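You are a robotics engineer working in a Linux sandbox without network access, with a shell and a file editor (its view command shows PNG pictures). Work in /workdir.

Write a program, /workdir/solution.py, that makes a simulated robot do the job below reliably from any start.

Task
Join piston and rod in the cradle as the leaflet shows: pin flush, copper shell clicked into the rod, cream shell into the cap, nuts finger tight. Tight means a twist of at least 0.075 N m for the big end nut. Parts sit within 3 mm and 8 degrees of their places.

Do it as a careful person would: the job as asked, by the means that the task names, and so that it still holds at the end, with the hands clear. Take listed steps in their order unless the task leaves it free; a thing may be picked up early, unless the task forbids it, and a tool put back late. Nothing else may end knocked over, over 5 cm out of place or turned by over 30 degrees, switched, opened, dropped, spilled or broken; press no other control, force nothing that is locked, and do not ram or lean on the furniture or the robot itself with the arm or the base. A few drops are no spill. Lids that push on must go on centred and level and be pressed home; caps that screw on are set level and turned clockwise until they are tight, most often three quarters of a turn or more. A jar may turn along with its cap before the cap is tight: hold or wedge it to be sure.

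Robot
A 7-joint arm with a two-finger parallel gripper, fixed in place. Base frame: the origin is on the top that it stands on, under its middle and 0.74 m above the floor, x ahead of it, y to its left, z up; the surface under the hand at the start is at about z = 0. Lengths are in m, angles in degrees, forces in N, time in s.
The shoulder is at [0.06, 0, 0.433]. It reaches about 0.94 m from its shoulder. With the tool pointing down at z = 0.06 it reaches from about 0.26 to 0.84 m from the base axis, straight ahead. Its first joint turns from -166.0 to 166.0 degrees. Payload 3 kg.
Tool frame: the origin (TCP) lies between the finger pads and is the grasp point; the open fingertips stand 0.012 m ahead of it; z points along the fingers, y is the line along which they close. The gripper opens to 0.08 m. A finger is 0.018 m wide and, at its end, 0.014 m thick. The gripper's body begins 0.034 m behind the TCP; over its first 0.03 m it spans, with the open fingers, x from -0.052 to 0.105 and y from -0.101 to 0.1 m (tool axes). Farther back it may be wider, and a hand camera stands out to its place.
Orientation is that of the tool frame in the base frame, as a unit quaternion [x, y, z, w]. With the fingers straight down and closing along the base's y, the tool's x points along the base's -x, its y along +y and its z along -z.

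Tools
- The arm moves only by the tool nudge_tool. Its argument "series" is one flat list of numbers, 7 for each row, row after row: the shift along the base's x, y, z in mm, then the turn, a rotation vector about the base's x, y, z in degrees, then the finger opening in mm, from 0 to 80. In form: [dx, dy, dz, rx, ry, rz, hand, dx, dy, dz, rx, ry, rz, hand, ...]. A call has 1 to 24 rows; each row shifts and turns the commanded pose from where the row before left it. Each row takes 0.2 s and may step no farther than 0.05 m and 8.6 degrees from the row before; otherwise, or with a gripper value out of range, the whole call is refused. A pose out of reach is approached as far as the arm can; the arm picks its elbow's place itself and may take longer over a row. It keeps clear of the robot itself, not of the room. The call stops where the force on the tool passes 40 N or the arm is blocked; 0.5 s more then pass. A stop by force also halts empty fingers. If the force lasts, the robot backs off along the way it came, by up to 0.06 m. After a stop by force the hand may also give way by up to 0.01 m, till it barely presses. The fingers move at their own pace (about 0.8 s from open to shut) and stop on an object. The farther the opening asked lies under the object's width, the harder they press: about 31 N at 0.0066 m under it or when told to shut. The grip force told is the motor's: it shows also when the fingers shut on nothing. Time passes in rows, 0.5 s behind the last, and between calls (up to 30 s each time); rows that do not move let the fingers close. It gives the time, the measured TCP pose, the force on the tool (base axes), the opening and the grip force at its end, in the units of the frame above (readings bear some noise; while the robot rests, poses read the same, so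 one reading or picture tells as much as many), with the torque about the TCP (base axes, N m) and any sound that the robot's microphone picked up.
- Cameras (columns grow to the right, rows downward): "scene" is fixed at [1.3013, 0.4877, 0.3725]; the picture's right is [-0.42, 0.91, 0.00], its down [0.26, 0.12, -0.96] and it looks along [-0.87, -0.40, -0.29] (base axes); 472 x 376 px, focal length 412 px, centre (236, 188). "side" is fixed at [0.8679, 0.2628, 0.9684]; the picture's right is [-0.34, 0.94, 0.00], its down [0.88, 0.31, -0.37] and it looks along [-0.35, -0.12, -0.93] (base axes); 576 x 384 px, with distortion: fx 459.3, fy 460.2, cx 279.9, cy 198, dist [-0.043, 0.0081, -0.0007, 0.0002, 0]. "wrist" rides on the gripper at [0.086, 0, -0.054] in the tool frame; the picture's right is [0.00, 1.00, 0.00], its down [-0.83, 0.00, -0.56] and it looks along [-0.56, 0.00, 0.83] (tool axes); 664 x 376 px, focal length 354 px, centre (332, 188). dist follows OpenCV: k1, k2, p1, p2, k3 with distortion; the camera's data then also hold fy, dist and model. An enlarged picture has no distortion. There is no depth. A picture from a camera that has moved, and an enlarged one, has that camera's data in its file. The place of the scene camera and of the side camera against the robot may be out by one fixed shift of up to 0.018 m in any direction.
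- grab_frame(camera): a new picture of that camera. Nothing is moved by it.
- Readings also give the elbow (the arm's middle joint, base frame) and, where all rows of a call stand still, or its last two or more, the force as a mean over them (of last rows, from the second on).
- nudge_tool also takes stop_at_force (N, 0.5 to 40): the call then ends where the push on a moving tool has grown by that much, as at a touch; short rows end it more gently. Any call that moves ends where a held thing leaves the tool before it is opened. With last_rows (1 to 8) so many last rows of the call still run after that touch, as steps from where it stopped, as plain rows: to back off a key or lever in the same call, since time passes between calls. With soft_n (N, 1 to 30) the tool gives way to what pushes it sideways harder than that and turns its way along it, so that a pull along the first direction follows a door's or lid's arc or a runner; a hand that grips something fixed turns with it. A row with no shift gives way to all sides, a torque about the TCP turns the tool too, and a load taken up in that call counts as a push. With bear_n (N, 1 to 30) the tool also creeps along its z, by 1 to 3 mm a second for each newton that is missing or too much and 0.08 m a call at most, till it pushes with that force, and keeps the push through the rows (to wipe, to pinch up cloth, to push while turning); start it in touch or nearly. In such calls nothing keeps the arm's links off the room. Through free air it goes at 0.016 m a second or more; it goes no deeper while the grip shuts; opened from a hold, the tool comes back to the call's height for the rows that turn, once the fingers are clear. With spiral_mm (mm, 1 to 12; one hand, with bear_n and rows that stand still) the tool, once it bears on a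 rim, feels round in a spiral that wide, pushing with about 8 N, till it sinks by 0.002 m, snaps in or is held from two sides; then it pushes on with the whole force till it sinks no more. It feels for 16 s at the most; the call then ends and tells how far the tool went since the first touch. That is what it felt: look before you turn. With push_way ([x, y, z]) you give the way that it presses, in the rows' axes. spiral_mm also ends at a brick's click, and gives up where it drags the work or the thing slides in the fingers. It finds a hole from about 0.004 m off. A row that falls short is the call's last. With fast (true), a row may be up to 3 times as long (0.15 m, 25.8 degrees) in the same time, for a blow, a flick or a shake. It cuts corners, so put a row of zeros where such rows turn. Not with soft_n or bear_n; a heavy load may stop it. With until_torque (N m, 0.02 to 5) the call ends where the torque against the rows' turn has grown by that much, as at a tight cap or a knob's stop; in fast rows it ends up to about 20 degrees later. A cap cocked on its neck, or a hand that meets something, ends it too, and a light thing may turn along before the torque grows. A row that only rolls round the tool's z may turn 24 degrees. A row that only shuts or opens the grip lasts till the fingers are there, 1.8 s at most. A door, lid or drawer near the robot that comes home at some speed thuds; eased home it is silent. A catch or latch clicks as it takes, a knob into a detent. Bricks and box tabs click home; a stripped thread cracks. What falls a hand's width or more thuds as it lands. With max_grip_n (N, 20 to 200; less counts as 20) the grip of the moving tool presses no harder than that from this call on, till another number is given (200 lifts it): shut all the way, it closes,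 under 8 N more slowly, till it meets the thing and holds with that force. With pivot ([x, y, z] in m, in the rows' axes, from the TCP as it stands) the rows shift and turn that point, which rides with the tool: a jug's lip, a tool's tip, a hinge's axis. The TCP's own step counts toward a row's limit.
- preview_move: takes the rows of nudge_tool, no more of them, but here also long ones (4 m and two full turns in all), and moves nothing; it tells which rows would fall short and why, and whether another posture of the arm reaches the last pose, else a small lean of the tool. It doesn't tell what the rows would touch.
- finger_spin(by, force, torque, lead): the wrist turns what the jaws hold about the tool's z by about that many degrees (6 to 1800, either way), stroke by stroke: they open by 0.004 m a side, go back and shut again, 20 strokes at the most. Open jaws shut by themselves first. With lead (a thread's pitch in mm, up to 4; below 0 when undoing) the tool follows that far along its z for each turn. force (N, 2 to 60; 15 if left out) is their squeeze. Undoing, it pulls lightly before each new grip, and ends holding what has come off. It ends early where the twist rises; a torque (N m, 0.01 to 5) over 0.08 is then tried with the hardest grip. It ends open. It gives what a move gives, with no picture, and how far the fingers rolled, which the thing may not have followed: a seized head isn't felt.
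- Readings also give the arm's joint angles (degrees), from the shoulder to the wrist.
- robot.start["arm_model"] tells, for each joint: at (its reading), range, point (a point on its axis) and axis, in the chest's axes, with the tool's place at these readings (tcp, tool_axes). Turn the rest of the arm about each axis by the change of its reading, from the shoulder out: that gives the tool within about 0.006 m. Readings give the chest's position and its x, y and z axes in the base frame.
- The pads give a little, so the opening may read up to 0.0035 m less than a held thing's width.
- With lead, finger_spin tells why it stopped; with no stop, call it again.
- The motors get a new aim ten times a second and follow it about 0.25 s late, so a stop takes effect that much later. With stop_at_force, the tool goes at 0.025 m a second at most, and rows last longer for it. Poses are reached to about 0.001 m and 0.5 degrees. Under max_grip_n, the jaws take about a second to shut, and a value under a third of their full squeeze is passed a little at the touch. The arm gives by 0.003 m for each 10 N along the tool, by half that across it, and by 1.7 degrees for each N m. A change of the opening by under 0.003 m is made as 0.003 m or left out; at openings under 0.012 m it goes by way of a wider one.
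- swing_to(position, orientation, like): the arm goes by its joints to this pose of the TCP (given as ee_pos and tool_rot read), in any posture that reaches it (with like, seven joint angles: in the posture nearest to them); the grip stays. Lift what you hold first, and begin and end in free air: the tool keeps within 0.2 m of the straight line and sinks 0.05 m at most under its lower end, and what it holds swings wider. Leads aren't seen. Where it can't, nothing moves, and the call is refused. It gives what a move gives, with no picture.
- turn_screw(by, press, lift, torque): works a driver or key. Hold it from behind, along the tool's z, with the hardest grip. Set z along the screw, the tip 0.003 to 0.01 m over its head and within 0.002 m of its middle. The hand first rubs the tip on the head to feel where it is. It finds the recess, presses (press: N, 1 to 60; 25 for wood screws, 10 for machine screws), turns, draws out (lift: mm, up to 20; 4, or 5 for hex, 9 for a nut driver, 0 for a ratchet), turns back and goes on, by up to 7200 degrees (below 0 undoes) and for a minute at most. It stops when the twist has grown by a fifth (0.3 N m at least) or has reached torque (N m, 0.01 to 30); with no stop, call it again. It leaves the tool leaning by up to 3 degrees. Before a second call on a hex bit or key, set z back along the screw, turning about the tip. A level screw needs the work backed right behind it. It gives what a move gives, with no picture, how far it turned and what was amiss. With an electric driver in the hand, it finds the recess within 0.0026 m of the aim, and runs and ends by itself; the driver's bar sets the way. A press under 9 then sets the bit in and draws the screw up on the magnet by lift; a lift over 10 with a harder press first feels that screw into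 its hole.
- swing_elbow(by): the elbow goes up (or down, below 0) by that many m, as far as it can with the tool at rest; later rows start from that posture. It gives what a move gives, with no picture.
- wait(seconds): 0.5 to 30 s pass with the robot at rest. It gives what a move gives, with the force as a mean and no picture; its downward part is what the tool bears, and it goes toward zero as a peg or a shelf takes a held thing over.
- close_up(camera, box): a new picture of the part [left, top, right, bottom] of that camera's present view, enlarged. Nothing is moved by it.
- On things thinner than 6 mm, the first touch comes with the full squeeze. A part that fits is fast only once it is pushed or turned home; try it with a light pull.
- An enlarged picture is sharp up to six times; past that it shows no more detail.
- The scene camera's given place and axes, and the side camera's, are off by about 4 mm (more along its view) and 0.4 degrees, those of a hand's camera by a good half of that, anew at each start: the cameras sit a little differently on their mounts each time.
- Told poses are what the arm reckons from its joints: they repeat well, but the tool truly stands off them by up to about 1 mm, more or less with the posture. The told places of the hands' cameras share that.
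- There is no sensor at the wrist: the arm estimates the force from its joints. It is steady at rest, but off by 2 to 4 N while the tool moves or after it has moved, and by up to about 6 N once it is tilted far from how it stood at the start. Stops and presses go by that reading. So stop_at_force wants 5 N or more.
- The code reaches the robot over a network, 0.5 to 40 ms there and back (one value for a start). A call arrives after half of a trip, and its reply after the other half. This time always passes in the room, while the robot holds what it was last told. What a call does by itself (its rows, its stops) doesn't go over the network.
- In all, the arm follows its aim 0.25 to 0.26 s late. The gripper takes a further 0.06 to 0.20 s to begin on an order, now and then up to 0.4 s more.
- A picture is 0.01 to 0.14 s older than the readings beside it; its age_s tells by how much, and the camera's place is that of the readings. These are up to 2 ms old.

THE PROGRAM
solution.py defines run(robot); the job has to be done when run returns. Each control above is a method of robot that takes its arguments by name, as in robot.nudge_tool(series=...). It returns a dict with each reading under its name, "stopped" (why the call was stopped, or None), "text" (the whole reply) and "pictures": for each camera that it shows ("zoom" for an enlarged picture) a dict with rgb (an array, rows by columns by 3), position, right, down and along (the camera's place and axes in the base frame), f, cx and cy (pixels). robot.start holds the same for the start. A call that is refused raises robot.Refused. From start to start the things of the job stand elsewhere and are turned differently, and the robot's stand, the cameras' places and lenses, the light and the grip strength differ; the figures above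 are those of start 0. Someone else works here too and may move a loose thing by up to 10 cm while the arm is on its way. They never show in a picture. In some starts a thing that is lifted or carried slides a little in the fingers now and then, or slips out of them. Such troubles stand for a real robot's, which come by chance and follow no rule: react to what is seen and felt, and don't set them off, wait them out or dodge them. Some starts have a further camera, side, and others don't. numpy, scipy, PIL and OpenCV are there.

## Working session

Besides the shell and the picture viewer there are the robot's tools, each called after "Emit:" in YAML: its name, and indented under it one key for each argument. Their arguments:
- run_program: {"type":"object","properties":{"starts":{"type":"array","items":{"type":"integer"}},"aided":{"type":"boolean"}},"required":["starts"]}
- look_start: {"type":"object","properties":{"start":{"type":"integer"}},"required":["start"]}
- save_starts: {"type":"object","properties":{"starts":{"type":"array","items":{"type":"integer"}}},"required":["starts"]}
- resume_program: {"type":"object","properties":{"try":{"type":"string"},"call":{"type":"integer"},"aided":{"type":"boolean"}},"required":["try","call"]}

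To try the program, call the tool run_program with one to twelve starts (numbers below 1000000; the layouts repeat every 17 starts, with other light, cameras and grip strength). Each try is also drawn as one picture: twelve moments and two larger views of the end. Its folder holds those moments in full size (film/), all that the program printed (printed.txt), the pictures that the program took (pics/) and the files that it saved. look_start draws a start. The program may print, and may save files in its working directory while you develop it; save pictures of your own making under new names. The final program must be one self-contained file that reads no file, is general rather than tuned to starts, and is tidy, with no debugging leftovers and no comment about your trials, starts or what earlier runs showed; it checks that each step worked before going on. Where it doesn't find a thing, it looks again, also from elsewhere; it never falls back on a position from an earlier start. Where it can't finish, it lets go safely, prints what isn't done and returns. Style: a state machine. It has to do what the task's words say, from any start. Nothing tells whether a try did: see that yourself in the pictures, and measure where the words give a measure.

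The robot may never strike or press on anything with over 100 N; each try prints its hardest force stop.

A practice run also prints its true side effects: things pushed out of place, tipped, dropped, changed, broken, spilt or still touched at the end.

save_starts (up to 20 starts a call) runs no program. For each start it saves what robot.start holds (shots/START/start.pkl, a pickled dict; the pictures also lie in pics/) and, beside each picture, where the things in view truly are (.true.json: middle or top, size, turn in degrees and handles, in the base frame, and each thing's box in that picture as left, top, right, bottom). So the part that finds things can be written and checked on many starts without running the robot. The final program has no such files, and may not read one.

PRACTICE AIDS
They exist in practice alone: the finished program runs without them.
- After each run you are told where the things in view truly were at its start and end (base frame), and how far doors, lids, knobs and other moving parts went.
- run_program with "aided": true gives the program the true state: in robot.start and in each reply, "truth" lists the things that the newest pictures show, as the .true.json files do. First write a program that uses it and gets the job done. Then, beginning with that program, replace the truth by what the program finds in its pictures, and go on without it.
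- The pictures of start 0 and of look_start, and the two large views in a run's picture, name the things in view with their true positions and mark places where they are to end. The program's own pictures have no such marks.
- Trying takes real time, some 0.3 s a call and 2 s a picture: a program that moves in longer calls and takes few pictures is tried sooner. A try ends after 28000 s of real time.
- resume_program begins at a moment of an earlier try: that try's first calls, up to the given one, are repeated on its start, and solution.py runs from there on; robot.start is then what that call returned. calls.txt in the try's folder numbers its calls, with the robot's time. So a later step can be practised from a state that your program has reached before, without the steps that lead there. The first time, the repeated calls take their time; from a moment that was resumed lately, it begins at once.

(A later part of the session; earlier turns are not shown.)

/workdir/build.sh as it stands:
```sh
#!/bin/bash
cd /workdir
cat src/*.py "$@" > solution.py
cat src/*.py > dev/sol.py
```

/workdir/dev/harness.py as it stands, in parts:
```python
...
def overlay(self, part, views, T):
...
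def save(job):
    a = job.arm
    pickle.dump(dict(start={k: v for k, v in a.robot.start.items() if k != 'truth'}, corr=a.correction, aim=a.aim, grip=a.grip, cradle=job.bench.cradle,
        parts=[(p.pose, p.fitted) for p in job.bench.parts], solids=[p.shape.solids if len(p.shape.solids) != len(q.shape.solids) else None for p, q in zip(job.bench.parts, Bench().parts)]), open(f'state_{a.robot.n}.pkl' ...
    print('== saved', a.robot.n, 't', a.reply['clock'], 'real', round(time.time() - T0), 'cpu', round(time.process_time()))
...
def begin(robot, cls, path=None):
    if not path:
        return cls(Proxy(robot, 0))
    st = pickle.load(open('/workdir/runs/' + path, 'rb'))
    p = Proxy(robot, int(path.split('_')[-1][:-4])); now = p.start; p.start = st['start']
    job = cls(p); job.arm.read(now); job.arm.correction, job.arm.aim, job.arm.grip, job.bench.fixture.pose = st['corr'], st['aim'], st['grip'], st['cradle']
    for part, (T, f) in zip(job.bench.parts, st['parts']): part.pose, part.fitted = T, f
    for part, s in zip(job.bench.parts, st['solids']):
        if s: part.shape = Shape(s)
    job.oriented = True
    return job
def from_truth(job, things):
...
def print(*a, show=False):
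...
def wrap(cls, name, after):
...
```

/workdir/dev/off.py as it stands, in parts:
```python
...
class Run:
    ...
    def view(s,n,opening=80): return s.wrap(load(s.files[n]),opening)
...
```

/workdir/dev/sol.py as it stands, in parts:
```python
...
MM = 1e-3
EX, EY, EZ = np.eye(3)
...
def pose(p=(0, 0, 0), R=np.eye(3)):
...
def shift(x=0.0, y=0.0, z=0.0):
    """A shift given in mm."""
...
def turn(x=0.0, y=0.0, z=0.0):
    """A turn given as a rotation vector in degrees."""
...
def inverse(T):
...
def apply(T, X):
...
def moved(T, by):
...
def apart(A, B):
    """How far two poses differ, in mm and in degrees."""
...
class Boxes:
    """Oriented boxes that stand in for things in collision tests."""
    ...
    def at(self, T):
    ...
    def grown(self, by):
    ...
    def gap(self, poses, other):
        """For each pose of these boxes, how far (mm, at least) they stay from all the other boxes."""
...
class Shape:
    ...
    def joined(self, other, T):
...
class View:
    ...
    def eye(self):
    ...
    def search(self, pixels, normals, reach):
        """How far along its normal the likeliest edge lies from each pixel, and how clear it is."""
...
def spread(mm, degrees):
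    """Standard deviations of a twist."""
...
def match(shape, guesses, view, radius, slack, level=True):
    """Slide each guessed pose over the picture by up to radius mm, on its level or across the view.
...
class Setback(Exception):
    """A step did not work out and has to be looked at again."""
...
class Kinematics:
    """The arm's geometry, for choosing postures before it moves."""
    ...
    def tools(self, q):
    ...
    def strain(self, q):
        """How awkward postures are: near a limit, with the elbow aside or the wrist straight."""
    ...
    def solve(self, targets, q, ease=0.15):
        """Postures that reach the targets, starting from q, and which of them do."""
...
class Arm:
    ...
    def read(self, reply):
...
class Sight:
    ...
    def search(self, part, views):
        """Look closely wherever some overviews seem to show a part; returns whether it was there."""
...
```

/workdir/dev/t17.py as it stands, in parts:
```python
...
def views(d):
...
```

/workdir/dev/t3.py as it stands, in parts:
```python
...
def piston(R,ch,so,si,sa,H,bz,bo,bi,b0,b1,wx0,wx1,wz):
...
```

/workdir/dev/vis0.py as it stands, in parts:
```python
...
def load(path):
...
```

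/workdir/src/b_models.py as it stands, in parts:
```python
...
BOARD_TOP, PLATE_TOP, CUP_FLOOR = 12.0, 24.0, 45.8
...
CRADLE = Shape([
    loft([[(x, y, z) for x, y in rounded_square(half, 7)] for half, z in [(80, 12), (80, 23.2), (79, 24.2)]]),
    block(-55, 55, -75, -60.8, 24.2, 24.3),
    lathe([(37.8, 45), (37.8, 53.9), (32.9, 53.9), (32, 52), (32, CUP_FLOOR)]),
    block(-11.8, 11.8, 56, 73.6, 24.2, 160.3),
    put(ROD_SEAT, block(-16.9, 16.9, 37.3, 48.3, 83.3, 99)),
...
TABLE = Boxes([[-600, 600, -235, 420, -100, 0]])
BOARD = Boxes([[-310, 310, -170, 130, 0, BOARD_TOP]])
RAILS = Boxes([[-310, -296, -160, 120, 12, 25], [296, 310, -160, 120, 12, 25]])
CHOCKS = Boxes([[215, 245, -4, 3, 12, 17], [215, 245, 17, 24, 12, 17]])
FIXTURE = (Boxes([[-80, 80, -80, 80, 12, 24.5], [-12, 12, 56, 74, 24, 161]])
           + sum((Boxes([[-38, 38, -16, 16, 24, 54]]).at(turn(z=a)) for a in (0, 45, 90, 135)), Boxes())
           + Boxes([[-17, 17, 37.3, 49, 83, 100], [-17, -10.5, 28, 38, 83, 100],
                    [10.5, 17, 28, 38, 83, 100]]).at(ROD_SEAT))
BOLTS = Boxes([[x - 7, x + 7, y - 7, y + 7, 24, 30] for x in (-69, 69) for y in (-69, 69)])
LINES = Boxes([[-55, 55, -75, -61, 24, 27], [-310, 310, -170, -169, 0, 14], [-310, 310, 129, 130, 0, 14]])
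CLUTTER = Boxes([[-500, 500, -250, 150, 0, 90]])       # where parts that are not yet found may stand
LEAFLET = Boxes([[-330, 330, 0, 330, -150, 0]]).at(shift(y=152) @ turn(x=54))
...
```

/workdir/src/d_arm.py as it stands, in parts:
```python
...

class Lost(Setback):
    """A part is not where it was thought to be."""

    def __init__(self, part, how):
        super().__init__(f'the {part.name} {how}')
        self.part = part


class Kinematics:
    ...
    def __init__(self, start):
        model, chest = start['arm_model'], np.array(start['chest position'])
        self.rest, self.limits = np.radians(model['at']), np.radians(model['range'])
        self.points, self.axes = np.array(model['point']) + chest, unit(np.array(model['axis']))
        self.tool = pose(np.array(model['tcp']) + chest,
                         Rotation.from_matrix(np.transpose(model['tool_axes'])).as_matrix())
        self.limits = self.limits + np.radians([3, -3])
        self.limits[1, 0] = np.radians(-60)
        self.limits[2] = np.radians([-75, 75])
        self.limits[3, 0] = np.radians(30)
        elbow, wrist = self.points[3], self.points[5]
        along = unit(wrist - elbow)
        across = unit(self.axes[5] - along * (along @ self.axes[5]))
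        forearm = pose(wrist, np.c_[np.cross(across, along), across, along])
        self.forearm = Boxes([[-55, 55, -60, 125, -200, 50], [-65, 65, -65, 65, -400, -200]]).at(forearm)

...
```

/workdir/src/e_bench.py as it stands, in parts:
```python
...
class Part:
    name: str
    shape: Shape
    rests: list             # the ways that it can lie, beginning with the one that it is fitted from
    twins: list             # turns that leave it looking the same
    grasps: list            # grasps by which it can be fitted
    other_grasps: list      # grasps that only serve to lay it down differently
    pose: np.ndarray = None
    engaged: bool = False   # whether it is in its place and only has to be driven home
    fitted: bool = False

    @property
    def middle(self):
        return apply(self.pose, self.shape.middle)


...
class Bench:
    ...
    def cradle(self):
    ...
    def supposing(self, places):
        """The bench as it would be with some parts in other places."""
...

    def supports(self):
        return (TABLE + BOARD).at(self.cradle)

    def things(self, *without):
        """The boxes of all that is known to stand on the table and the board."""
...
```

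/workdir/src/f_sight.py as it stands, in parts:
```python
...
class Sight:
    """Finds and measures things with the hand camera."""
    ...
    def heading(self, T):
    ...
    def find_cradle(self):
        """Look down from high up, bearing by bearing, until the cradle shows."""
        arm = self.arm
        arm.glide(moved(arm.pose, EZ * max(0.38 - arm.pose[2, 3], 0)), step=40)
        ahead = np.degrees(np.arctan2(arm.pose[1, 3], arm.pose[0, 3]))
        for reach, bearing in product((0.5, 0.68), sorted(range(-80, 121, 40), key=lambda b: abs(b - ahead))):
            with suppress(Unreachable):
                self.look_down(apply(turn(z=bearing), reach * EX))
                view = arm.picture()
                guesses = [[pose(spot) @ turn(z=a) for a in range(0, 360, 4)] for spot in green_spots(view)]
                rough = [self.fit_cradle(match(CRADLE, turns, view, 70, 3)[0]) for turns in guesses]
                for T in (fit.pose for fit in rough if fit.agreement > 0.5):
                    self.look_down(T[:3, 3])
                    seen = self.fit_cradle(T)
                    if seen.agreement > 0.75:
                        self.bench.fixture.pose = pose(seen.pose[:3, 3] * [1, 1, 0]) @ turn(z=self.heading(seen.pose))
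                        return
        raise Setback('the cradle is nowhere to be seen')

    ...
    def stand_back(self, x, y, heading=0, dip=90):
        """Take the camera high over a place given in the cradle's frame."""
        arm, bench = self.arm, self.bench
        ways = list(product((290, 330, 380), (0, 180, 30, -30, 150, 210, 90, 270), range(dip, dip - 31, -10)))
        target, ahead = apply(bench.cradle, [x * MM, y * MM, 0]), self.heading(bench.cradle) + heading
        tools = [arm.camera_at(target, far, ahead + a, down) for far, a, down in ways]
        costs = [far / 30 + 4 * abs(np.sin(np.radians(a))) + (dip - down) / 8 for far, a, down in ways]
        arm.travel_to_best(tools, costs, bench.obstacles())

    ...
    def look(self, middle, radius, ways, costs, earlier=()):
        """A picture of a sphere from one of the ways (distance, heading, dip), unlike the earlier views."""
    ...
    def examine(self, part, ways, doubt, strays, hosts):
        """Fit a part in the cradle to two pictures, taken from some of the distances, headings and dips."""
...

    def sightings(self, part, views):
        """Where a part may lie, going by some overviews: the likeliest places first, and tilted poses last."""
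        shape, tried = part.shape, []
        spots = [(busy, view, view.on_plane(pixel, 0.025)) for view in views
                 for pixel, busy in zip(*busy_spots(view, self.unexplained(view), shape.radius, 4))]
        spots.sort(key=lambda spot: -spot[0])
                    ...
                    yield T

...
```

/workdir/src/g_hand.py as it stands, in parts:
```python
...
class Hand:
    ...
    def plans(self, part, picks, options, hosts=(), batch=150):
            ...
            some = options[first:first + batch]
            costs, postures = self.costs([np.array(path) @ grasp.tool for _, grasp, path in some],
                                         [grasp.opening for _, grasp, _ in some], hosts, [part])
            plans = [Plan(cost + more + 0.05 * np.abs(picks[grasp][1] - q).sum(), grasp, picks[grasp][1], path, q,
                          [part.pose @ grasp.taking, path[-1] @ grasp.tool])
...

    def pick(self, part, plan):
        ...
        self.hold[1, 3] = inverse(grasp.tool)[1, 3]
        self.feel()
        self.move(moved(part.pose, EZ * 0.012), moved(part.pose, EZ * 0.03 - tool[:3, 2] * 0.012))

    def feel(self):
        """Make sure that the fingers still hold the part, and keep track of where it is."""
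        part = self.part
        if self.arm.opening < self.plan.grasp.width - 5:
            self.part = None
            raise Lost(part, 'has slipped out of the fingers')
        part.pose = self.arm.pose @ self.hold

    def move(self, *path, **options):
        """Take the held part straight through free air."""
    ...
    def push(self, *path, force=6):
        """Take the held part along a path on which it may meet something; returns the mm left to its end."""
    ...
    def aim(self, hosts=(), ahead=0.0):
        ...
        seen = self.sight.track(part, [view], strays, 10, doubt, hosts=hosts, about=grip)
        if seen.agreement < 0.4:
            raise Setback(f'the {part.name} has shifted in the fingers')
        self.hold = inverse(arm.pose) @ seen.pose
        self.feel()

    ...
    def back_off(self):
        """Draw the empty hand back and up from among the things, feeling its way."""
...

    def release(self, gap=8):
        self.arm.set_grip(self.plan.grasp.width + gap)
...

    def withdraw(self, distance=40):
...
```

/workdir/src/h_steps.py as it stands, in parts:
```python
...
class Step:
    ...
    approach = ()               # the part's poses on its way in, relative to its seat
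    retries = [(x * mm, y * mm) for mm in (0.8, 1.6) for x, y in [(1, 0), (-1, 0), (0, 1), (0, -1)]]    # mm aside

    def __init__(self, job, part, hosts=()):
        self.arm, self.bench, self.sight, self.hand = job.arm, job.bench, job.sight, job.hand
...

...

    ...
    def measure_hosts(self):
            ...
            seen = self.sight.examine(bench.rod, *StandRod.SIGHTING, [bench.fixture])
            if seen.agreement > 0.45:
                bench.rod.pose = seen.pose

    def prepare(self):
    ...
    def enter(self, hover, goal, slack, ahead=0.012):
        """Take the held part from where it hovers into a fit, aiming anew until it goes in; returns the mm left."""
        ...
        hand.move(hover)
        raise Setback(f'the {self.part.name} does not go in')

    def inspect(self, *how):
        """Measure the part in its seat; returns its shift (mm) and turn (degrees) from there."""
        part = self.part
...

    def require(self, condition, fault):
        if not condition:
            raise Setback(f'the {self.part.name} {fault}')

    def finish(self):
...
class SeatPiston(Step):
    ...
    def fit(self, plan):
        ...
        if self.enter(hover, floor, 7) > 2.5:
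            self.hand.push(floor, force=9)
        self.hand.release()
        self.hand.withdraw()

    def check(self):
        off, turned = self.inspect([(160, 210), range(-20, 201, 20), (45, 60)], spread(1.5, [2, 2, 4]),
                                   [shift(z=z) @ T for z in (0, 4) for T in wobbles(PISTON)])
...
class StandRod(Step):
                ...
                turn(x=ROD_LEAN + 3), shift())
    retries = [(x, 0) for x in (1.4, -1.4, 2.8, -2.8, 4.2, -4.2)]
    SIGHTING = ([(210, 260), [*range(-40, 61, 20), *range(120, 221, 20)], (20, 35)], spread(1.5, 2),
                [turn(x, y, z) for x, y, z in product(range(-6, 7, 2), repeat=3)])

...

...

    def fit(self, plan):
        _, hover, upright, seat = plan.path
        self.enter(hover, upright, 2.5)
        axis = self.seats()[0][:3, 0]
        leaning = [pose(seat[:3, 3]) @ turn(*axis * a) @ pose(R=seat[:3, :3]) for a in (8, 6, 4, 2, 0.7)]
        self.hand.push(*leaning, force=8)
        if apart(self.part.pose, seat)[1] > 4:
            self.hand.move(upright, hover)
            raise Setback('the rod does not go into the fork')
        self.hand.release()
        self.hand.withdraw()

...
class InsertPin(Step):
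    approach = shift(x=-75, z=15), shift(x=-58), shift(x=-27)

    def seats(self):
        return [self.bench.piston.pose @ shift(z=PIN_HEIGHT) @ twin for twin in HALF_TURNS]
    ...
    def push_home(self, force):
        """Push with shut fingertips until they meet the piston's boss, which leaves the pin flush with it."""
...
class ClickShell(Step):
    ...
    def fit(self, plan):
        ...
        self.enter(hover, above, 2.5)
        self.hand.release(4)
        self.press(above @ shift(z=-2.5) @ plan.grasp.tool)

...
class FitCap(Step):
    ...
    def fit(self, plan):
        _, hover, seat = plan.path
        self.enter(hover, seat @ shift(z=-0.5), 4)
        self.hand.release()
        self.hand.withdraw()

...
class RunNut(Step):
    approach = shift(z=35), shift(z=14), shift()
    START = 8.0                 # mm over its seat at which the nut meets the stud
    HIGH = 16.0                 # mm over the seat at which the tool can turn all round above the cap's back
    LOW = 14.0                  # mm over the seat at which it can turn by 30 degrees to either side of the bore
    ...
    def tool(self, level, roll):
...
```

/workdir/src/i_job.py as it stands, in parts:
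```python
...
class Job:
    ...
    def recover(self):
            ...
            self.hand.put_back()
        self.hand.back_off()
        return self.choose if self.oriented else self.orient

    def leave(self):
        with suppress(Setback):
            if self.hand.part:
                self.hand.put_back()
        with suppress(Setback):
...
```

Emit:
resume_program:
  try: "031_start515"
  call: 160

```text
start 515: the program ran to its end; ended at 308 s after 64 calls; force stops 0; side effects: wr rod is still touched; picture: runs/034_start515/film.png
truly, at the start (base frame, m): slipper piston middle [0.283, 0.06, 0.036], turned 4.0 degrees; forged rod middle [0.241, -0.095, 0.022], turned -99.0 degrees; bright piston pin middle [0.67, 0.015, 0.02], turned -88.0 degrees; big end cap middle [0.511, -0.122, 0.027], turned -46.0 degrees; copper rod shell middle [0.324, -0.187, 0.01], turned -85.0 degrees; cream cap shell middle [0.591, -0.175, 0.017], turned -153.0 degrees; big end nut middle [0.781, 0.124, 0.007], turned 92.0 degrees; big end nut middle [0.455, -0.196, 0.007], turned -152.0 degrees; piston cradle middle [0.44, 0.005, 0.089], turned 0.0 degrees; piston job board middle [0.44, -0.015, 0.012], turned 0.0 degrees; piston leaflet middle [0.347, 0.318, 0.133], turned -7.0 degrees
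truly, at the end (base frame, m): slipper piston middle [0.44, 0.005, 0.07], turned 0.0 degrees; forged rod middle [0.443, 0.002, 0.163], turned 180.0 degrees; bright piston pin middle [0.67, 0.015, 0.02], turned -90.0 degrees; big end cap middle [0.511, -0.122, 0.027], turned -46.0 degrees; copper rod shell middle [0.324, -0.187, 0.01], turned -85.0 degrees; cream cap shell middle [0.591, -0.175, 0.017], turned -153.0 degrees; big end nut middle [0.781, 0.124, 0.007], turned 92.0 degrees; big end nut middle [0.455, -0.196, 0.007], turned -152.0 degrees; piston cradle middle [0.44, 0.005, 0.089], turned 0.0 degrees; piston job board middle [0.44, -0.015, 0.012], turned 0.0 degrees; piston leaflet middle [0.347, 0.318, 0.133], turned -7.0 degrees
-3.0 [-3.6  2.2 -1.9] [-3.7  2.5 -5.2] [-7.7, -1.5, -6.6] stopped in row 3
-2.6 [-2.1  2.5 -2. ] [-2.7  2.6 -5.1] [-6.1, -0.2, -5.8] stopped in row 4
-2.2 [-1.2  2.8 -1.6] [-1.6  2.7 -4.8] [-6.2, -0.2, -5.7] stopped in row 4
-1.8 [-2.1  2.4 -1. ] [-2.   2.4 -5.3] [-5.3, 0.7, -5.7] stopped in row 4
-1.4 [-1.1  2.5 -1.4] [ -1.1   2.6 -15.5] [-6.1, 0.3, -5.2] 
-1.0 [-0.2  2.4 -1.5] [-0.1  2.4 -5. ] [-4.7, 0.6, -6.1] stopped in row 4
-0.6 [-0.4  2.1 -1.4] [ -0.5   2.7 -16. ] [-7.2, 0.7, -5.0] 
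-0.2 [-0.2  2.1 -1.7] [ -0.6   2.4 -15. ] [-5.8, -0.6, -4.8] 
0.2 [ 0.6  2.7 -1.7] [ 1.   2.3 -5.4] [-6.8, 0.0, -5.4] stopped in row 4
0.6 [ 0.7  2.  -2. ] [ 0.7  1.8 -5. ] [-6.6, 0.7, -4.9] stopped in row 4
1.0 [ 1.6  2.5 -1.6] [ 1.   2.4 -5.1] [-6.5, -0.3, -5.0] stopped in row 4
1.4 [ 1.4  2.6 -1.3] [ 1.2  2.7 -5. ] [-6.2, 0.1, -4.7] stopped in row 4
1.8 [ 2.1  2.1 -0.7] [ 2.3  2.7 -5. ] [-6.2, -0.4, -5.4] stopped in row 4
2.2 [ 2.1  2.7 -0.8] [ 2.3  2.1 -5.1] [-6.9, -0.1, -5.9] stopped in row 4
2.6 [ 2.3  1.8 -1.5] [ 2.6  2.8 -5.3] [-7.4, -1.5, -3.8] stopped in row 4
3.0 [ 2.3  2.6 -1.1] [ 2.3  2.5 -5.2] [-6.6, -0.4, -6.1] stopped in row 4
```

```bash
cd /workdir && ./build.sh && cat dev/fake.py | head -120; grep -h "out of reach" runs/0[23]*/log.txt | cut -c1-60,150-330 | head -20
```

```text
"""kinematics-only stand-in. usage: fake.py 3 4:7 ... (layout:seed moves a part / drops one)"""
import sys, pickle, time, traceback; sys.path.insert(0,'/workdir/dev')
import sol
from sol import *
import lay
np.set_printoptions(precision=2, suppress=True, linewidth=200)
class Refused(Exception): pass
class Fake:
    Refused=Refused
    def __init__(s,i):
        s.start=pickle.load(open(f'/workdir/shots/{i}/start.pkl','rb')); s.kin=Kinematics(s.start); s.q=np.radians(s.start['joint angles'])
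        s.kin.limits=np.radians(s.start['arm_model']['range'])
        s.aim=s.kin.tools([s.q])[0]; s.open=80; s.width=0; s.swings=0; s.spun=0
    def reply(s,stopped=None,text=''):
        T=s.kin.tools([s.q])[0]
        return {'ee_pos':T[:3,3],'tool_rot':Rotation.from_matrix(T[:3,:3]).as_quat(),'joint angles':np.degrees(s.q),'opening':max(s.open,s.width)*MM,'force':[0,0,0],'text':text,'stopped':stopped}
    def nudge_tool(s,series,**o):
        for r in np.reshape(series,(-1,7)):
            s.aim=pose(s.aim[:3,3]+r[:3]*MM,(turn(*r[3:6])@s.aim)[:3,:3]); s.open=r[6]
            if r[6]>s.width: s.width=0
        q,ok=s.kin.solve(s.aim,s.q,ease=0.0); s.q=q[0]
        return s.reply(None if ok[0] else 'out of reach', 'heard: snap' if o.get('stop_at_force')==5 else '')
    def swing_to(s,position,orientation,like):
        s.aim=pose(position,Rotation.from_quat(orientation).as_matrix()); s.q=s.kin.solve(s.aim,np.radians(like),ease=0)[0][0]; s.swings+=1
        return s.reply()
    def finger_spin(s,by,**o):
        s.width=0; s.open=21; return s.reply('the twist at the wrist rose to the torque asked for')
class Pic:
    def __init__(s,arm): s.pose=s.nominal=arm.pose@arm.mount; s.eye=s.pose[:3,3]; s.tool=arm.pose
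Arm.picture=lambda s,*a:Pic(s)
Arm.mosaic=lambda s:Pic(s)
Sight.track=lambda s,part,v,strays,*a,**k:Fit(200,.9,strays[0] if part.engaged and 'nut' in part.name else part.pose)
def measure(s,part):
    v=[s.look_at(part)]; v.append(s.look_at(part,v)); return v
Sight.measure=measure
_pick=Hand.pick
def pick(s,part,plan):
    g=s.arm.set_grip
    def sg(o,**k):
        if o==0: s.arm.robot.width=plan.grasp.width
        g(o,**k)
    s.arm.set_grip=sg
    try: _pick(s,part,plan)
    finally: del s.arm.set_grip
Hand.pick=pick
def from_truth(job, things):
    b = job.bench; nuts = list(b.nuts)
    names = {'slipper piston': b.piston, 'forged rod': b.rod, 'big end cap': b.cap, 'copper rod shell': b.copper, 'cream cap shell': b.cream, 'bright piston pin': b.pin}
    h = job.sight.heading(b.cradle)
    for t in things:
        p = (nuts.pop() if nuts else None) if t['name'] == 'big end nut' else names.get(t['name'])
        if not p: continue
        R = turn(z=t['yaw']) @ p.rests[0]
        if p is b.rod: R = turn(z=h + (t['yaw'] - h - 83 + 90) % 180 - 90) @ ON_FACE
        if p is b.pin: R = turn(z=h)
        p.pose = pose(t['centre']) @ R @ pose(-p.shape.middle)
    if b.pin.pose is None: b.pin.pose=b.cradle@shift(230,10,20)
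def real_layout(job,i):
    """poses as measured in a real run of this layout, if there is one"""
    try: st=pickle.load(open(f'/workdir/dev/layout{i}.pkl','rb'))
    except FileNotFoundError: return False
    job.bench.fixture.pose=st[0]
    for p,T in zip(job.bench.parts,st[1]): p.pose=T
    return True
def displace(job,part,rng,drop):
    b=job.bench; old=part.pose
    for _ in range(500):
        d=rng.uniform(-1,1,2)*(0.25 if drop else 0.1)
        if np.linalg.norm(d)>(0.25 if drop else 0.1): continue
        R=old[:3,:3]
        if drop: R=(turn(z=rng.uniform(0,360))@part.rests[rng.integers(len(part.rests))])[:3,:3]
        mid=apply(old,part.shape.middle)+[*d,0]
        T=b.rested(part.shape,pose(mid,R)@pose(-part.shape.middle))
        g=b.ground(apply(T,part.shape.hull)); c=apply(inverse(b.cradle),mid)/MM
        if np.ptp(g)<1e-6 and part.shape.boxes.gap(T,b.things(part))[0]>2 and -215<c[1]<140 and abs(c[0])<420 and np.hypot(mid[0]-.06,mid[1])<0.8 and np.hypot(mid[0],mid[1])>0.28:
            part.pose=T; return f"{'drop' if drop else 'move'} {part.name} {c.round()} up{T[2,:3].round(1)}"
    return 'none'
LOG=[]
class Dev(Job):
    def choose(s):
        if s.event and s.undone() and s.undone()[0].part is s.event[0]:
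            LOG.append(displace(s,*s.event)); s.event=None
        s.t=time.time(); return super().choose()
    def fetch(s):
        p=s.plan; LOG.append(f"{type(s.task).__name__[:3]}:{s.task.part.name[:3]} c{p.cost:.1f}"+(' skew' if np.any(p.grasp.skew) else '')+(f" {time.time()-s.t:.0f}s" if time.time()-s.t>6 else ''))
        if s.stop and s.stop(s): raise StopIteration
        return super().fetch()
    def recover(s):
        if s.rounds['setbacks']>=4: return s.leave
        return super().recover()
    stop=None
sol.print=lambda *a: LOG.append('\n  !! '+a[0]) if str(a[0]).startswith(('Setback','Not fitted')) else None
def make(arg):
    i,_,seed=arg.partition(':'); i=int(i)
    job=Dev(Fake(i)); b=job.bench; job.event=None
    if not real_layout(job,i):
        x,y,a=lay.CR[i]; b.fixture.pose=pose([x,y,0])@turn(z=a); from_truth(job,lay.things(i))
    job.oriented=True; job.orient=job.choose
    if seed:
        rng=np.random.default_rng([i,int(seed)]); job.event=(b.parts[int(seed)%8],rng,int(seed)>=100)
    return job
def why(job, tools, opening, touched, without=()):
    b = job.bench
    obs = dict(table=TABLE.at(b.cradle), board=BOARD.at(b.cradle), stand=STAND, **{n: B.at(b.cradle) for n, B in dict(rails=RAILS, chocks=CHOCKS, fixture=FIXTURE, bolts=BOLTS, leaflet=LEAFLET).items()}, **{p.name: p.shape.boxes.at(p.pose) for p in b.known(*without)})
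    for T in tools:
        out = [(bn, n, round(float(g), 1)) for bn, body in dict(hand=HAND, wrist=WRIST, fingers=fingers(opening)).items() for n, B in obs.items()
               if (g := body.gap(T, B)[0]) < 2.5 and not (bn == 'fingers' and (n in [p.name for p in touched] or n in ('table', 'board') and g > -1.5))]
        q,c=job.arm.kinematics.postures(T, b.obstacles(*without))
        print('   ', out, np.degrees(q[0]).round(), c)
def from_state(path, layout=0):
    st=pickle.load(open('/workdir/runs/'+path,'rb')); robot=Fake(layout); robot.start=st['start']; robot.kin=Kinematics(robot.start); robot.kin.limits=np.radians(robot.start['arm_model']['range'])
    job=Dev(robot); job.event=None; job.bench.fixture.pose=st['cradle']; job.oriented=True; job.orient=job.choose
    for part,(T,f),s in zip(job.bench.parts,st['parts'],st['solids']):
        part.pose,part.fitted=T,f
        if s: part.shape=Shape(s)
    return job
if __name__=='__main__':
    for arg in sys.argv[1:]:
        LOG.clear(); t=time.time(); job=make(arg)
        try: job.run()
 #134 nudge_tool [  0.81 -10.01  82.89   0.     0.     0.  ]6.1/0.0   ['out of reach, approached as far as the arm can: row 16 (row 16: joint 4 at its end (1 is at the shoulder); short by 0.003 m and 0.0 degrees)']
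 #246 nudge_tool [ 4.34  3.01 84.44  0.    0.    0.  ] g6 {'.0   ["out of reach, approached as far as the arm can: row 16 (row 16: the arm would meet the robot's body; short by 0.004 m and 0.0 degrees)"]
 #194 nudge_tool [-0.88 38.98  8.93  0.    0.    0.  ] g34  approached as far as the arm can: row 2 (row 2: the arm is stretched; short by 0.009 m and 0.0 degrees)']
 #195 nudge_tool [-0.39  8.81  0.93  0.09  0.18  0.02] g34  approached as far as the arm can: row 1 (row 1: the arm is stretched; short by 0.009 m and 0.0 degrees)']
 #197 nudge_tool [-0.6  24.38 65.49  0.    0.    0.  ] g40 {0   ['out of reach, approached as far as the arm can: row 1 (row 1: the arm is stretched; short by 0.005 m and 0.0 degrees)']
```

```bash
cd /workdir/dev && python3 - <<'EOF'
from sol import *
import pickle
np.set_printoptions(precision=1,suppress=True,linewidth=160)
st=pickle.load(open('../runs/031_start523/state_168.pkl','rb'))
K=Kinematics(st['start'])
q=np.radians([68,68,-2,59,-26,125,-26])
T=K.tools([q])[0]; print(T[:3,3]/MM, T[:3,2])
for p in ([338.6,444.0,131],[337.7,475,137.5],[337.2,484,138.6]):
    tgt=pose(np.array(p)*MM,(st['cradle']@turn(x=-10)@inverse(st['cradle'])@T)[:3,:3])
    q2,ok=K.solve(tgt,q,ease=0.02); print(p,np.degrees(q2),ok,K.strain(q2))
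print(np.degrees(K.limits).T, st['start']['arm_model']['range'])
EOF
```

```text
[358.9 442.9 183.2] [-0.  -1.  -0.2]
[338.6, 444.0, 131] [[ 70.4  72.8  -2.7  58.2 -24.7 121.3 -14.2]] [ True] [0.2]
[337.7, 475, 137.5] [[ 74.1  85.1 -10.1  35.  -20.6 131.2 -21.3]] [ True] [1.5]
[337.2, 484, 138.6] [[ 77.   92.  -23.7  30.  -10.2 135.3 -26.5]] [False] [3.5]
[[-161.  -60.  -75.   30. -161.  -30. -206.]
 [ 161.   96.   75.  171.  161.  176.  116.]] [[-164.0, 164.0], [-99.0, 99.0], [-164.0, 164.0], [6.0, 174.0], [-164.0, 164.0], [-33.0, 179.0], [-209.0, 119.0]]
```

```bash
cd /workdir && cp -r src /tmp/src_031 && cp -r src dev/src_031 && grep -n "cradle" src/*.py | grep -v '"""' | grep -v "^src/[abc]_" | cut -c1-170; grep -h -E "has been moved" runs/0*/log.txt | sort | uniq -c; grep -H -E "^  measure .* moved" runs/02[6-9]*/log.txt runs/03[01]*/log.txt | python3 -c "
import sys,re,numpy as np
for l in sys.stdin:
    v=np.array(re.search(r'moved \[(.*?)\]',l)[1].split(),float)
    if np.linalg.norm(v[:2])>14: print(l.split(':')[0][5:-8], l.split('measure')[1].split('[')[0], v)
" | head -40
```

```text
src/e_bench.py:74:        self.fixture = Part('cradle', CRADLE, [], [], [], [])
src/e_bench.py:93:    def cradle(self):
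src/e_bench.py:115:        return (TABLE + BOARD).at(self.cradle)
src/e_bench.py:119:        furniture = STAND + (RAILS + FIXTURE + BOLTS + LEAFLET).at(self.cradle)
src/e_bench.py:124:        return self.supports() + self.things(*without) + (CLUTTER if self.missing() else CHOCKS).at(self.cradle)
src/e_bench.py:132:        x, y, _ = np.moveaxis(apply(inverse(self.cradle), points) / MM, -1, 0)
src/e_bench.py:134:        return self.cradle[2, 3] + np.select([on_plate, on_board], [PLATE_TOP, BOARD_TOP]) * MM
src/e_bench.py:151:        spots = np.array([self.cradle @ shift(x, y, BOARD_TOP) for x, y in grid])
src/f_sight.py:28:    def fit_cradle(self, T):
src/f_sight.py:36:    def find_cradle(self):
src/f_sight.py:46:                rough = [self.fit_cradle(match(CRADLE, turns, view, 70, 3)[0]) for turns in guesses]
src/f_sight.py:49:                    seen = self.fit_cradle(T)
src/f_sight.py:53:        raise Setback('the cradle is nowhere to be seen')
src/f_sight.py:58:        target, views = apply(bench.cradle, [0, 0.01, 0.05]), []
src/f_sight.py:69:        arm.correction, bench.fixture.pose = calibrate(bench.cradle, views, *tips)
src/f_sight.py:70:        if agreement(CRADLE, bench.cradle, views) < 0.65 or agreement(tips[1], np.eye(4), tips[:1]) < 0.35:
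src/f_sight.py:72:            raise Setback('the pictures of the cradle do not agree')
src/f_sight.py:78:        target, ahead = apply(bench.cradle, [x * MM, y * MM, 0]), self.heading(bench.cradle) + heading
src/f_sight.py:87:        known = (bench.things() + LINES.at(bench.cradle) + view.hand.grown(2).at(view.pose)).grown(3)
src/f_sight.py:88:        x, y, _ = apply(inverse(bench.cradle), points).T / MM
src/f_sight.py:162:        ways, views = np.array(list(product(*ways))) + [0, self.heading(self.bench.cradle), 0], []
src/g_hand.py:37:        tips, things = fingers(opening), bench.things(*touched, *without) + CHOCKS.at(bench.cradle)
src/h_steps.py:100:        return [self.bench.cradle @ PISTON_SEAT]
src/h_steps.py:127:        return [pose(apply(self.bench.piston.pose, EZ * PIN_HEIGHT * MM), (self.bench.cradle @ ROD_SEAT)[:3, :3])]
src/h_steps.py:448:        bench, rod = self.bench, self.bench.cradle @ ROD_SEAT
src/h_steps.py:449:        return {bench.piston: bench.cradle @ PISTON_SEAT, bench.rod: rod, bench.cap: rod @ shift(z=ROD_LENGTH)}
src/i_job.py:45:        self.sight.find_cradle()
031_start523  rod  [-13.48 -11.23 -29.87]
```

```bash
cd /workdir && cat > /tmp/chg.py <<'EOF'
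def sub(path, old, new):
    s = open(path).read()
    assert s.count(old) == 1, (path, old, s.count(old))
    open(path, 'w').write(s.replace(old, new))

# models: what belongs to the board and what to the cradle
sub('src/b_models.py', """LINES = Boxes([[-55, 55, -75, -61, 24, 27], [-310, 310, -170, -169, 0, 14], [-310, 310, 129, 130, 0, 14]])
""", """LABEL = Boxes([[-55, 55, -75, -61, 24, 27]])
BOARD_EDGES = Boxes([[-310, 310, -170, -169, 0, 14], [-310, 310, 129, 130, 0, 14]])
""")
sub('src/e_bench.py', """        self.fixture = Part('cradle', CRADLE, [], [], [], [])
""", """        self.fixture = Part('cradle', CRADLE, [], [], [], [])
        self.board = None       # the frame of the board and the table: the cradle's, as it was first found
""")
sub('src/e_bench.py', "(TABLE + BOARD).at(self.cradle)", "(TABLE + BOARD).at(self.board)")
sub('src/e_bench.py', "STAND + (RAILS + FIXTURE + BOLTS + LEAFLET).at(self.cradle)", "STAND + (RAILS + LEAFLET).at(self.board) + (FIXTURE + BOLTS).at(self.cradle)")
sub('src/e_bench.py', "else CHOCKS).at(self.cradle)", "else CHOCKS).at(self.board)")
sub('src/e_bench.py', """        x, y, _ = np.moveaxis(apply(inverse(self.cradle), points) / MM, -1, 0)
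        on_plate, on_board = (abs(x) < 80) & (abs(y) < 80), (abs(x) < 310) & (abs(y + 20) < 150)
        return self.cradle[2, 3] + np.select([on_plate, on_board], [PLATE_TOP, BOARD_TOP]) * MM
""", """        def within(frame, half):
            return (np.abs(apply(inverse(frame), points)[..., :2]) < np.array(half) * MM).all(-1)

        under = [within(self.cradle, (80, 80)), within(self.board @ shift(y=-20), (310, 150))]
        return self.board[2, 3] + np.select(under, [PLATE_TOP, BOARD_TOP]) * MM
""")
sub('src/e_bench.py', "self.cradle @ shift(x, y, BOARD_TOP)", "self.board @ shift(x, y, BOARD_TOP)")
sub('src/f_sight.py', """                        self.bench.fixture.pose = pose(seen.pose[:3, 3] * [1, 1, 0]) @ turn(z=self.heading(seen.pose))
                        return
""", """                        place = pose(seen.pose[:3, 3] * [1, 1, 0]) @ turn(z=self.heading(seen.pose))
                        self.bench.fixture.pose = self.bench.board = place
                        return
""")
sub('src/f_sight.py', """            raise Setback('the pictures of the cradle do not agree')
""", """            raise Setback('the pictures of the cradle do not agree')
        bench.board = bench.cradle

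    def follow_cradle(self):
        \"\"\"Look whether the cradle has been moved; what sits in it has then moved along.\"\"\"
        bench, old = self.bench, self.bench.cradle
        seated = [part for part in bench.known() if part.engaged]
        whole = Part('cradle', CRADLE, [], [], [], [], old)
        for part in seated:
            whole.shape = whole.shape.joined(part.shape, inverse(old) @ part.pose)
        with bench.supposing(dict.fromkeys([bench.fixture, *seated])):
            pass
""")
sub('src/f_sight.py', """        \"\"\"Take the camera high over a place given in the cradle's frame.\"\"\"
""", """        \"\"\"Take the camera high over a place given in the board's frame.\"\"\"
""")
sub('src/f_sight.py', "apply(bench.cradle, [x * MM, y * MM, 0]), self.heading(bench.cradle) + heading", "apply(bench.board, [x * MM, y * MM, 0]), self.heading(bench.board) + heading")
sub('src/f_sight.py', """        known = (bench.things() + LINES.at(bench.cradle) + view.hand.grown(2).at(view.pose)).grown(3)
        x, y, _ = apply(inverse(bench.cradle), points).T / MM
""", """        lines = LABEL.at(bench.cradle) + BOARD_EDGES.at(bench.board)
        known = (bench.things() + lines + view.hand.grown(2).at(view.pose)).grown(3)
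        x, y, _ = apply(inverse(bench.board), points).T / MM
""")
sub('src/g_hand.py', "CHOCKS.at(bench.cradle)", "CHOCKS.at(bench.board)")
EOF
python3 /tmp/chg.py; sed -n 55,100p src/f_sight.py; cat dev/off.py | head -60; ls runs/031_start510/pics 2>/dev/null | head -3
```

```text
    def calibrate(self):
        """Measure the cradle from several sides, and with it how the camera sits on the hand."""
        arm, bench = self.arm, self.bench
        target, views = apply(bench.cradle, [0, 0.01, 0.05]), []
        ways = list(product((230, 280), range(0, 360, 20), (45, 60, 75)))
        for k in range(4):
            tools = [arm.camera_at(target, *way) for way in ways]
            costs = [way[0] / 100 + sum(4 * np.exp(-apart(T, view.tool)[1] / 40) for view in views)
                     for way, T in zip(ways, tools)]
            arm.travel_to_best(tools, costs, bench.obstacles())
            views.append(arm.picture(target, 0.11))
        arm.set_grip(30)
        tips = arm.picture(apply(arm.pose, [0.005, 0, 0.003]), 0.02), fingertips(arm.opening)
        arm.set_grip(80)
        arm.correction, bench.fixture.pose = calibrate(bench.cradle, views, *tips)
        if agreement(CRADLE, bench.cradle, views) < 0.65 or agreement(tips[1], np.eye(4), tips[:1]) < 0.35:
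            arm.correction = np.eye(4)
            raise Setback('the pictures of the cradle do not agree')
        bench.board = bench.cradle

    def follow_cradle(self):
        """Look whether the cradle has been moved; what sits in it has then moved along."""
        bench, old = self.bench, self.bench.cradle
        seated = [part for part in bench.known() if part.engaged]
        whole = Part('cradle', CRADLE, [], [], [], [], old)
        for part in seated:
            whole.shape = whole.shape.joined(part.shape, inverse(old) @ part.pose)
        with bench.supposing(dict.fromkeys([bench.fixture, *seated])):
            pass

    def stand_back(self, x, y, heading=0, dip=90):
        """Take the camera high over a place given in the board's frame."""
        arm, bench = self.arm, self.bench
        ways = list(product((290, 330, 380), (0, 180, 30, -30, 150, 210, 90, 270), range(dip, dip - 31, -10)))
        target, ahead = apply(bench.board, [x * MM, y * MM, 0]), self.heading(bench.board) + heading
        tools = [arm.camera_at(target, far, ahead + a, down) for far, a, down in ways]
        costs = [far / 30 + 4 * abs(np.sin(np.radians(a))) + (dip - down) / 8 for far, a, down in ways]
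        arm.travel_to_best(tools, costs, bench.obstacles())

    def unexplained(self, view):
        """Which edges of a picture lie where parts can be, and belong to nothing that is known."""
        bench, pixels = self.bench, np.argwhere(view.edges)[:, ::-1]
        points = view.on_plane(pixels, bench.ground(view.on_plane(pixels, 0.01))[:, None] + 4 * MM)
        lines = LABEL.at(bench.cradle) + BOARD_EDGES.at(bench.board)
        known = (bench.things() + lines + view.hand.grown(2).at(view.pose)).grown(3)
"""offline access to a run's pictures: R=Run('023_start9'); R.view(55), R.mosaic(26), R.bench"""
import glob, json, pickle, sys, time
sys.path.insert(0,'/workdir/dev')
from sol import *
from PIL import Image
from t7 import load, draw
np.set_printoptions(precision=2, suppress=True, linewidth=200)
class Run:
    def __init__(s, name, state=None):
        s.d='/workdir/runs/'+name
        s.calls=[int(l.split()[0]) for l in open(s.d+'/calls.txt') if l.split()[-1] in ('close_up','grab_frame')]
        s.files=dict(zip(s.calls,sorted((f for f in glob.glob(s.d+'/pics/*.png') if '/000_' not in f),key=lambda f:int(f.split('/')[-1].split('_')[0]))))
        fs=sorted(glob.glob(s.d+'/state_*.pkl'),key=lambda f:int(f.split('_')[-1][:-4]))
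        s.st=pickle.load(open(s.d+f'/state_{state}.pkl' if state else fs[-1],'rb'))
        s.bench=Bench(); s.bench.fixture.pose=s.st['cradle']
        for p,(T,f) in zip(s.bench.parts,s.st['parts']): p.pose,p.fitted=T,f
        for p,x in zip(s.bench.parts,s.st.get('solids',[])):
            if x: p.shape=Shape(x)
        s.sight=Sight(None,s.bench)
    def wrap(s,p,opening=80):
        v=View(p,s.st['corr']); v.rgb=np.uint8(np.clip(p['rgb'],0,255)); v.hand=fingers(opening).grown(0.4).at(inverse(MOUNT@s.st['corr'])); return v
    def view(s,n,opening=80): return s.wrap(load(s.files[n]),opening)
    def mosaics(s): 
        out=[];skip=0
        for n in s.calls:
            if n>skip and all(n+k in s.files for k in range(4)): out.append(n+3); skip=n+3
        return out
    def mosaic(s,n):
        t=[load(s.files[k]) for k in range(n-3,n+1)]
        halves=[stitch(*[x['rgb'].swapaxes(0,1) for x in t[k:k+2]]).swapaxes(0,1) for k in (0,2)]
        return s.wrap({**t[0],'rgb':stitch(*halves)})
def show(items,out='/tmp/m.png',cols=3,crop=None):
    ims=[]
    for v,things in items:
        rgb=v.rgb; v.rgb=np.uint8(np.clip(255*(np.clip(rgb,0,255)/255)**0.7,0,255)); im=draw(v,things); v.rgb=rgb
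        if im.shape[1]>700:
            x,y=np.clip(v.project(apply(things[0][1],things[0][0].middle)).astype(int),[166,94],v.size-[166,94])
            im=cv2.resize(im[y-94:y+94,x-166:x+166],None,fx=2,fy=2,interpolation=cv2.INTER_NEAREST)
        ims.append(im)
    while len(ims)%cols: ims.append(ims[0]*0)
    Image.fromarray(np.vstack([np.hstack(ims[k:k+cols]) for k in range(0,len(ims),cols)])).save(out)
```

```bash
cd /workdir && cat > /tmp/chg.py <<'EOF'
def sub(path, old, new):
    s = open(path).read()
    assert s.count(old) == 1, (path, old, s.count(old))
    open(path, 'w').write(s.replace(old, new))

s = open('src/f_sight.py').read()
i, j = s.index('    def follow_cradle'), s.index('    def stand_back')
open('src/f_sight.py', 'w').write(s[:i] + s[j:])
sub('src/f_sight.py', """    def sightings(self, part, views):
""", """    def follow_cradle(self):
        \"\"\"Look whether the cradle has been moved; what sits in it has then moved along.\"\"\"
        fixture, old, level = self.bench.fixture, self.bench.cradle, spread([3, 3, 0.01], [0.01, 0.01, 2])
        ways = np.array(list(product((330, 400), range(0, 360, 20), (60, 75))))
        view = self.look(fixture.middle, 0.19, ways, ways[:, 0] / 60)
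        guess = match(CRADLE, [old @ turn(z=a) for a in range(-40, 41, 2)], view, 110, 2)[0]
        seen = max((self.fit(fixture, [view], T, level, 2, sway=0) for T in (old, guess)), key=lambda fit: fit.evidence)
        if seen.agreement > 0.6 and max(apart(old, seen.pose)) > 2.5:
            self.bench.move_cradle(seen.pose)
            closer = self.examine(fixture, [(230, 280), range(0, 360, 20), (45, 60)], level, [np.eye(4)], ())
            self.bench.move_cradle(closer.pose)

    def sightings(self, part, views):
""")
sub('src/e_bench.py', """    def supports(self):
""", """    def move_cradle(self, place):
        motion = place @ inverse(self.cradle)
        for part in [self.fixture, *(part for part in self.known() if part.engaged or part.fitted)]:
            part.pose = motion @ part.pose

    def supports(self):
""")
sub('src/e_bench.py', "engaged: bool = False   # whether it is in its place and only has to be driven home",
    "engaged: bool = False   # whether it has been left in its place, to be driven home or checked")
sub('src/d_arm.py', "self.limits[3, 0] = np.radians(30)", "self.limits[3, 0] = np.radians(38)")

# hand
sub('src/g_hand.py', """            costs, postures = self.costs([np.array(path) @ grasp.tool for _, grasp, path in some],
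                                         [grasp.opening for _, grasp, _ in some], hosts, [part])
""", """            tools = np.array([np.array(path) @ grasp.tool for _, grasp, path in some])
            tools = np.insert(tools, -1, tools[:, -1] @ self.STANDOFF, 1)       # the hand also has to get away
            costs, postures = self.costs(tools, [grasp.opening for _, grasp, _ in some], hosts, [part])
""")
sub('src/g_hand.py', """        self.feel()
        self.move(moved(part.pose, EZ * 0.012), moved(part.pose, EZ * 0.03 - tool[:3, 2] * 0.012))
""", """        self.feel()
        self.lift()

    def lift(self):
        \"\"\"Raise the held part straight up until it is free, and then draw it a little back as well.\"\"\"
        part, away = self.part, (18 * EZ - 12 * self.arm.pose[:3, 2]) * MM
        ways = [[moved(part.pose, rise * MM * EZ + share * away) for share in (0, 0.5, 1)] for rise in (12, 24, 36, 48)]
        gaps = [part.shape.boxes.gap(way, self.bench.things(part)).min() for way in ways]
        self.move(*ways[np.argmax(np.greater(gaps, 2))][::2])
""")

# steps
sub('src/h_steps.py', """    retries = [(x * mm, y * mm) for mm in (0.8, 1.6) for x, y in [(1, 0), (-1, 0), (0, 1), (0, -1)]]    # mm aside
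""", """    retries = [(x * mm, y * mm) for mm in (0.8, 1.6) for x, y in [(1, 0), (-1, 0), (0, 1), (0, -1)]]    # mm aside
    removable = True            # whether a part that sits badly is taken out and fitted anew
""")
sub('src/h_steps.py', """            if seen.agreement > 0.45:
                bench.rod.pose = seen.pose
""", """            if seen.agreement < 0.4:
                raise Setback('the rod is not where it was left')
            bench.rod.pose = seen.pose
""")
sub('src/h_steps.py', """    def inspect(self, *how):
""", """    def let_go(self, gap=8):
        self.hand.release(gap)
        self.part.engaged = True

    def inspect(self, *how):
""")
sub('src/h_steps.py', """        if not condition:
            raise Setback""", """        if not condition:
            self.part.engaged &= not self.removable
            raise Setback""")
sub('src/h_steps.py', """            self.hand.push(floor, force=9)
        self.hand.release()
""", """            self.hand.push(floor, force=9)
        self.let_go()
""")
sub('src/h_steps.py', """    retries = [(x, 0) for x in (1.4, -1.4, 2.8, -2.8, 4.2, -4.2)]
""", """    retries = [(side * mm, 0) for mm in (0.6, 1.2, 0.3, 0.9, 1.8, 1.5, 2.4, 2.1, 3.0) for side in (1, -1)]
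""")
sub('src/h_steps.py', """        self.enter(hover, upright, 2.5)
""", """        try:
            self.enter(hover, upright, 2.5)
        except Stuck:
            self.bench.piston.fitted = False        # it may have been turned in its cup
            raise
""")
sub('src/h_steps.py', """        raise Setback(f'the {self.part.name} does not go in')
""", """        raise Stuck(f'the {self.part.name} does not go in')
""")
sub('src/d_arm.py', """class Lost(Setback):
""", """class Stuck(Setback):
    \"\"\"A part does not go into its place.\"\"\"


class Lost(Setback):
""")
sub('src/h_steps.py', """            raise Setback('the rod does not go into the fork')
        self.hand.release()
""", """            raise Stuck('the rod does not go into the fork')
        self.let_go()
""")
sub('src/h_steps.py', """    approach = shift(x=-75, z=15), shift(x=-58), shift(x=-27)
""", """    approach = shift(x=-75, z=15), shift(x=-58), shift(x=-27)
    removable = False
""")
sub('src/h_steps.py', """        self.hand.release()
        self.part.engaged = True
        self.hand.withdraw()
        self.push_home(6)
""", """        self.let_go()
        self.hand.withdraw()
        self.push_home(6)
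""")
sub('src/h_steps.py', "        self.hand.release(4)\n", "        self.let_go(4)\n")
sub('src/h_steps.py', """        self.enter(hover, seat @ shift(z=-0.5), 4)
        self.hand.release()
""", """        self.enter(hover, seat @ shift(z=-0.5), 4)
        self.let_go()
""")
sub('src/h_steps.py', """    approach = shift(z=35), shift(z=14), shift()
""", """    approach = shift(z=35), shift(z=14), shift()
    removable = False
""")
sub('src/i_job.py', """        self.hand.back_off()
        return self.choose if self.oriented else self.orient
""", """        self.hand.back_off()
        if not self.oriented:
            return self.orient
        with suppress(Unreachable):
            self.sight.follow_cradle()
        return self.choose
""")
sub('src/g_hand.py', "def release(self, gap=8):", "def release(self, gap):")

# dev tools
sub('dev/harness.py', "    job.oriented = True\n", "    job.oriented = True; job.bench.board = st.get('board', st['cradle'])\n    for part in job.bench.parts: part.engaged = part.fitted\n")
sub('dev/harness.py', "cradle=job.bench.cradle,", "cradle=job.bench.cradle, board=job.bench.board,")
sub('dev/fake.py', "    job.oriented=True; job.orient=job.choose\n    if seed:", "    job.oriented=True; job.orient=job.choose; b.board=b.cradle\n    if seed:")
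sub('dev/fake.py', "job.bench.fixture.pose=st['cradle']; job.oriented", "job.bench.fixture.pose=job.bench.board=st['cradle']; job.oriented")
sub('dev/fake.py', "Sight.measure=measure\n", "Sight.measure=measure\nSight.follow_cradle=lambda s:None\n")
sub('dev/off.py', "s.bench.fixture.pose=s.st['cradle']", "s.bench.fixture.pose=s.bench.board=s.st['cradle']")
open('dev/harness.py', 'a').write("""_fit = Sight.fit
def fit(self, part, views, *a, **k):
    f = _fit(self, part, views, *a, **k)
    if part is self.bench.fixture and self.bench.board is not None and len(views) == 1:
        print('  cradle fit', views[0].n, f'{f.agreement:.2f}/{f.evidence:.0f}', np.array(apart(self.bench.cradle, f.pose))); overlay(self, part, views, f.pose)
    return f
Sight.fit = fit
wrap(Bench, 'move_cradle', lambda s, r, T: print('cradle moved to', T[:3, 3] / MM, round(np.degrees(np.arctan2(T[1, 0], T[0, 0])), 2)))
""")
EOF
python3 /tmp/chg.py && ./build.sh && awk 'length>120{print FILENAME":"FNR": "length}' src/*.py
python3 - <<'EOF'
import glob,re,collections,numpy as np
A=collections.defaultdict(list)
for f in glob.glob('/workdir/runs/02[7-9]_*/log.txt')+glob.glob('/workdir/runs/03[01]_*/log.txt'):
    for l in open(f):
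        m=re.match(r'  (track|measure) (.*?) \[([\d, ]+)\] ([\d.]+)/(-?\d+)',l)
        if m: A[(m[1],m[2].replace('first ','').replace('second ',''),m[3].count(',')+1)].append(float(m[4]))
for k in sorted(A): print(k,len(A[k]),np.sort(A[k])[:6],np.percentile(A[k],[10,50]).round(2))
EOF
```

```text
('measure', 'cap', 2) 265 [0.55 0.56 0.62 0.69 0.7  0.72] [0.76 0.8 ]
('measure', 'copper shell', 2) 152 [0.3  0.37 0.39 0.43 0.44 0.45] [0.6  0.92]
('measure', 'cream shell', 2) 125 [0.26 0.31 0.32 0.33 0.34 0.36] [0.59 0.89]
('measure', 'nut', 2) 235 [0.55 0.55 0.56 0.59 0.59 0.66] [0.79 0.88]
('measure', 'pin', 2) 85 [0.63 0.64 0.65 0.66 0.66 0.67] [0.71 0.82]
('measure', 'piston', 2) 93 [0.7  0.7  0.71 0.71 0.72 0.73] [0.73 0.78]
('measure', 'rod', 2) 98 [0.71 0.72 0.73 0.74 0.74 0.74] [0.76 0.8 ]
('track', 'cap', 1) 216 [0.54 0.55 0.56 0.59 0.59 0.6 ] [0.65 0.75]
('track', 'cap', 2) 37 [0.59 0.62 0.63 0.65 0.65 0.65] [0.65 0.68]
('track', 'copper shell', 1) 181 [0.49 0.73 0.77 0.81 0.83 0.84] [0.89 0.97]
('track', 'copper shell', 2) 41 [0.7  0.75 0.77 0.79 0.81 0.82] [0.81 0.89]
('track', 'cream shell', 1) 147 [0.73 0.75 0.76 0.81 0.82 0.84] [0.9  0.97]
('track', 'cream shell', 2) 38 [0.81 0.84 0.85 0.9  0.91 0.91] [0.91 0.95]
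('track', 'nut', 1) 979 [0.16 0.23 0.26 0.64 0.66 0.66] [0.76 0.85]
('track', 'pin', 1) 129 [0.62 0.63 0.66 0.67 0.68 0.68] [0.74 0.87]
('track', 'pin', 2) 74 [0.52 0.59 0.73 0.75 0.75 0.82] [0.82 0.87]
('track', 'piston', 1) 129 [0.48 0.49 0.49 0.51 0.51 0.52] [0.57 0.67]
('track', 'piston', 2) 73 [0.64 0.7  0.7  0.71 0.71 0.72] [0.72 0.77]
('track', 'rod', 1) 166 [0.39 0.39 0.44 0.48 0.49 0.5 ] [0.53 0.61]
('track', 'rod', 2) 237 [0.57 0.57 0.58 0.59 0.59 0.59] [0.64 0.7 ]
```

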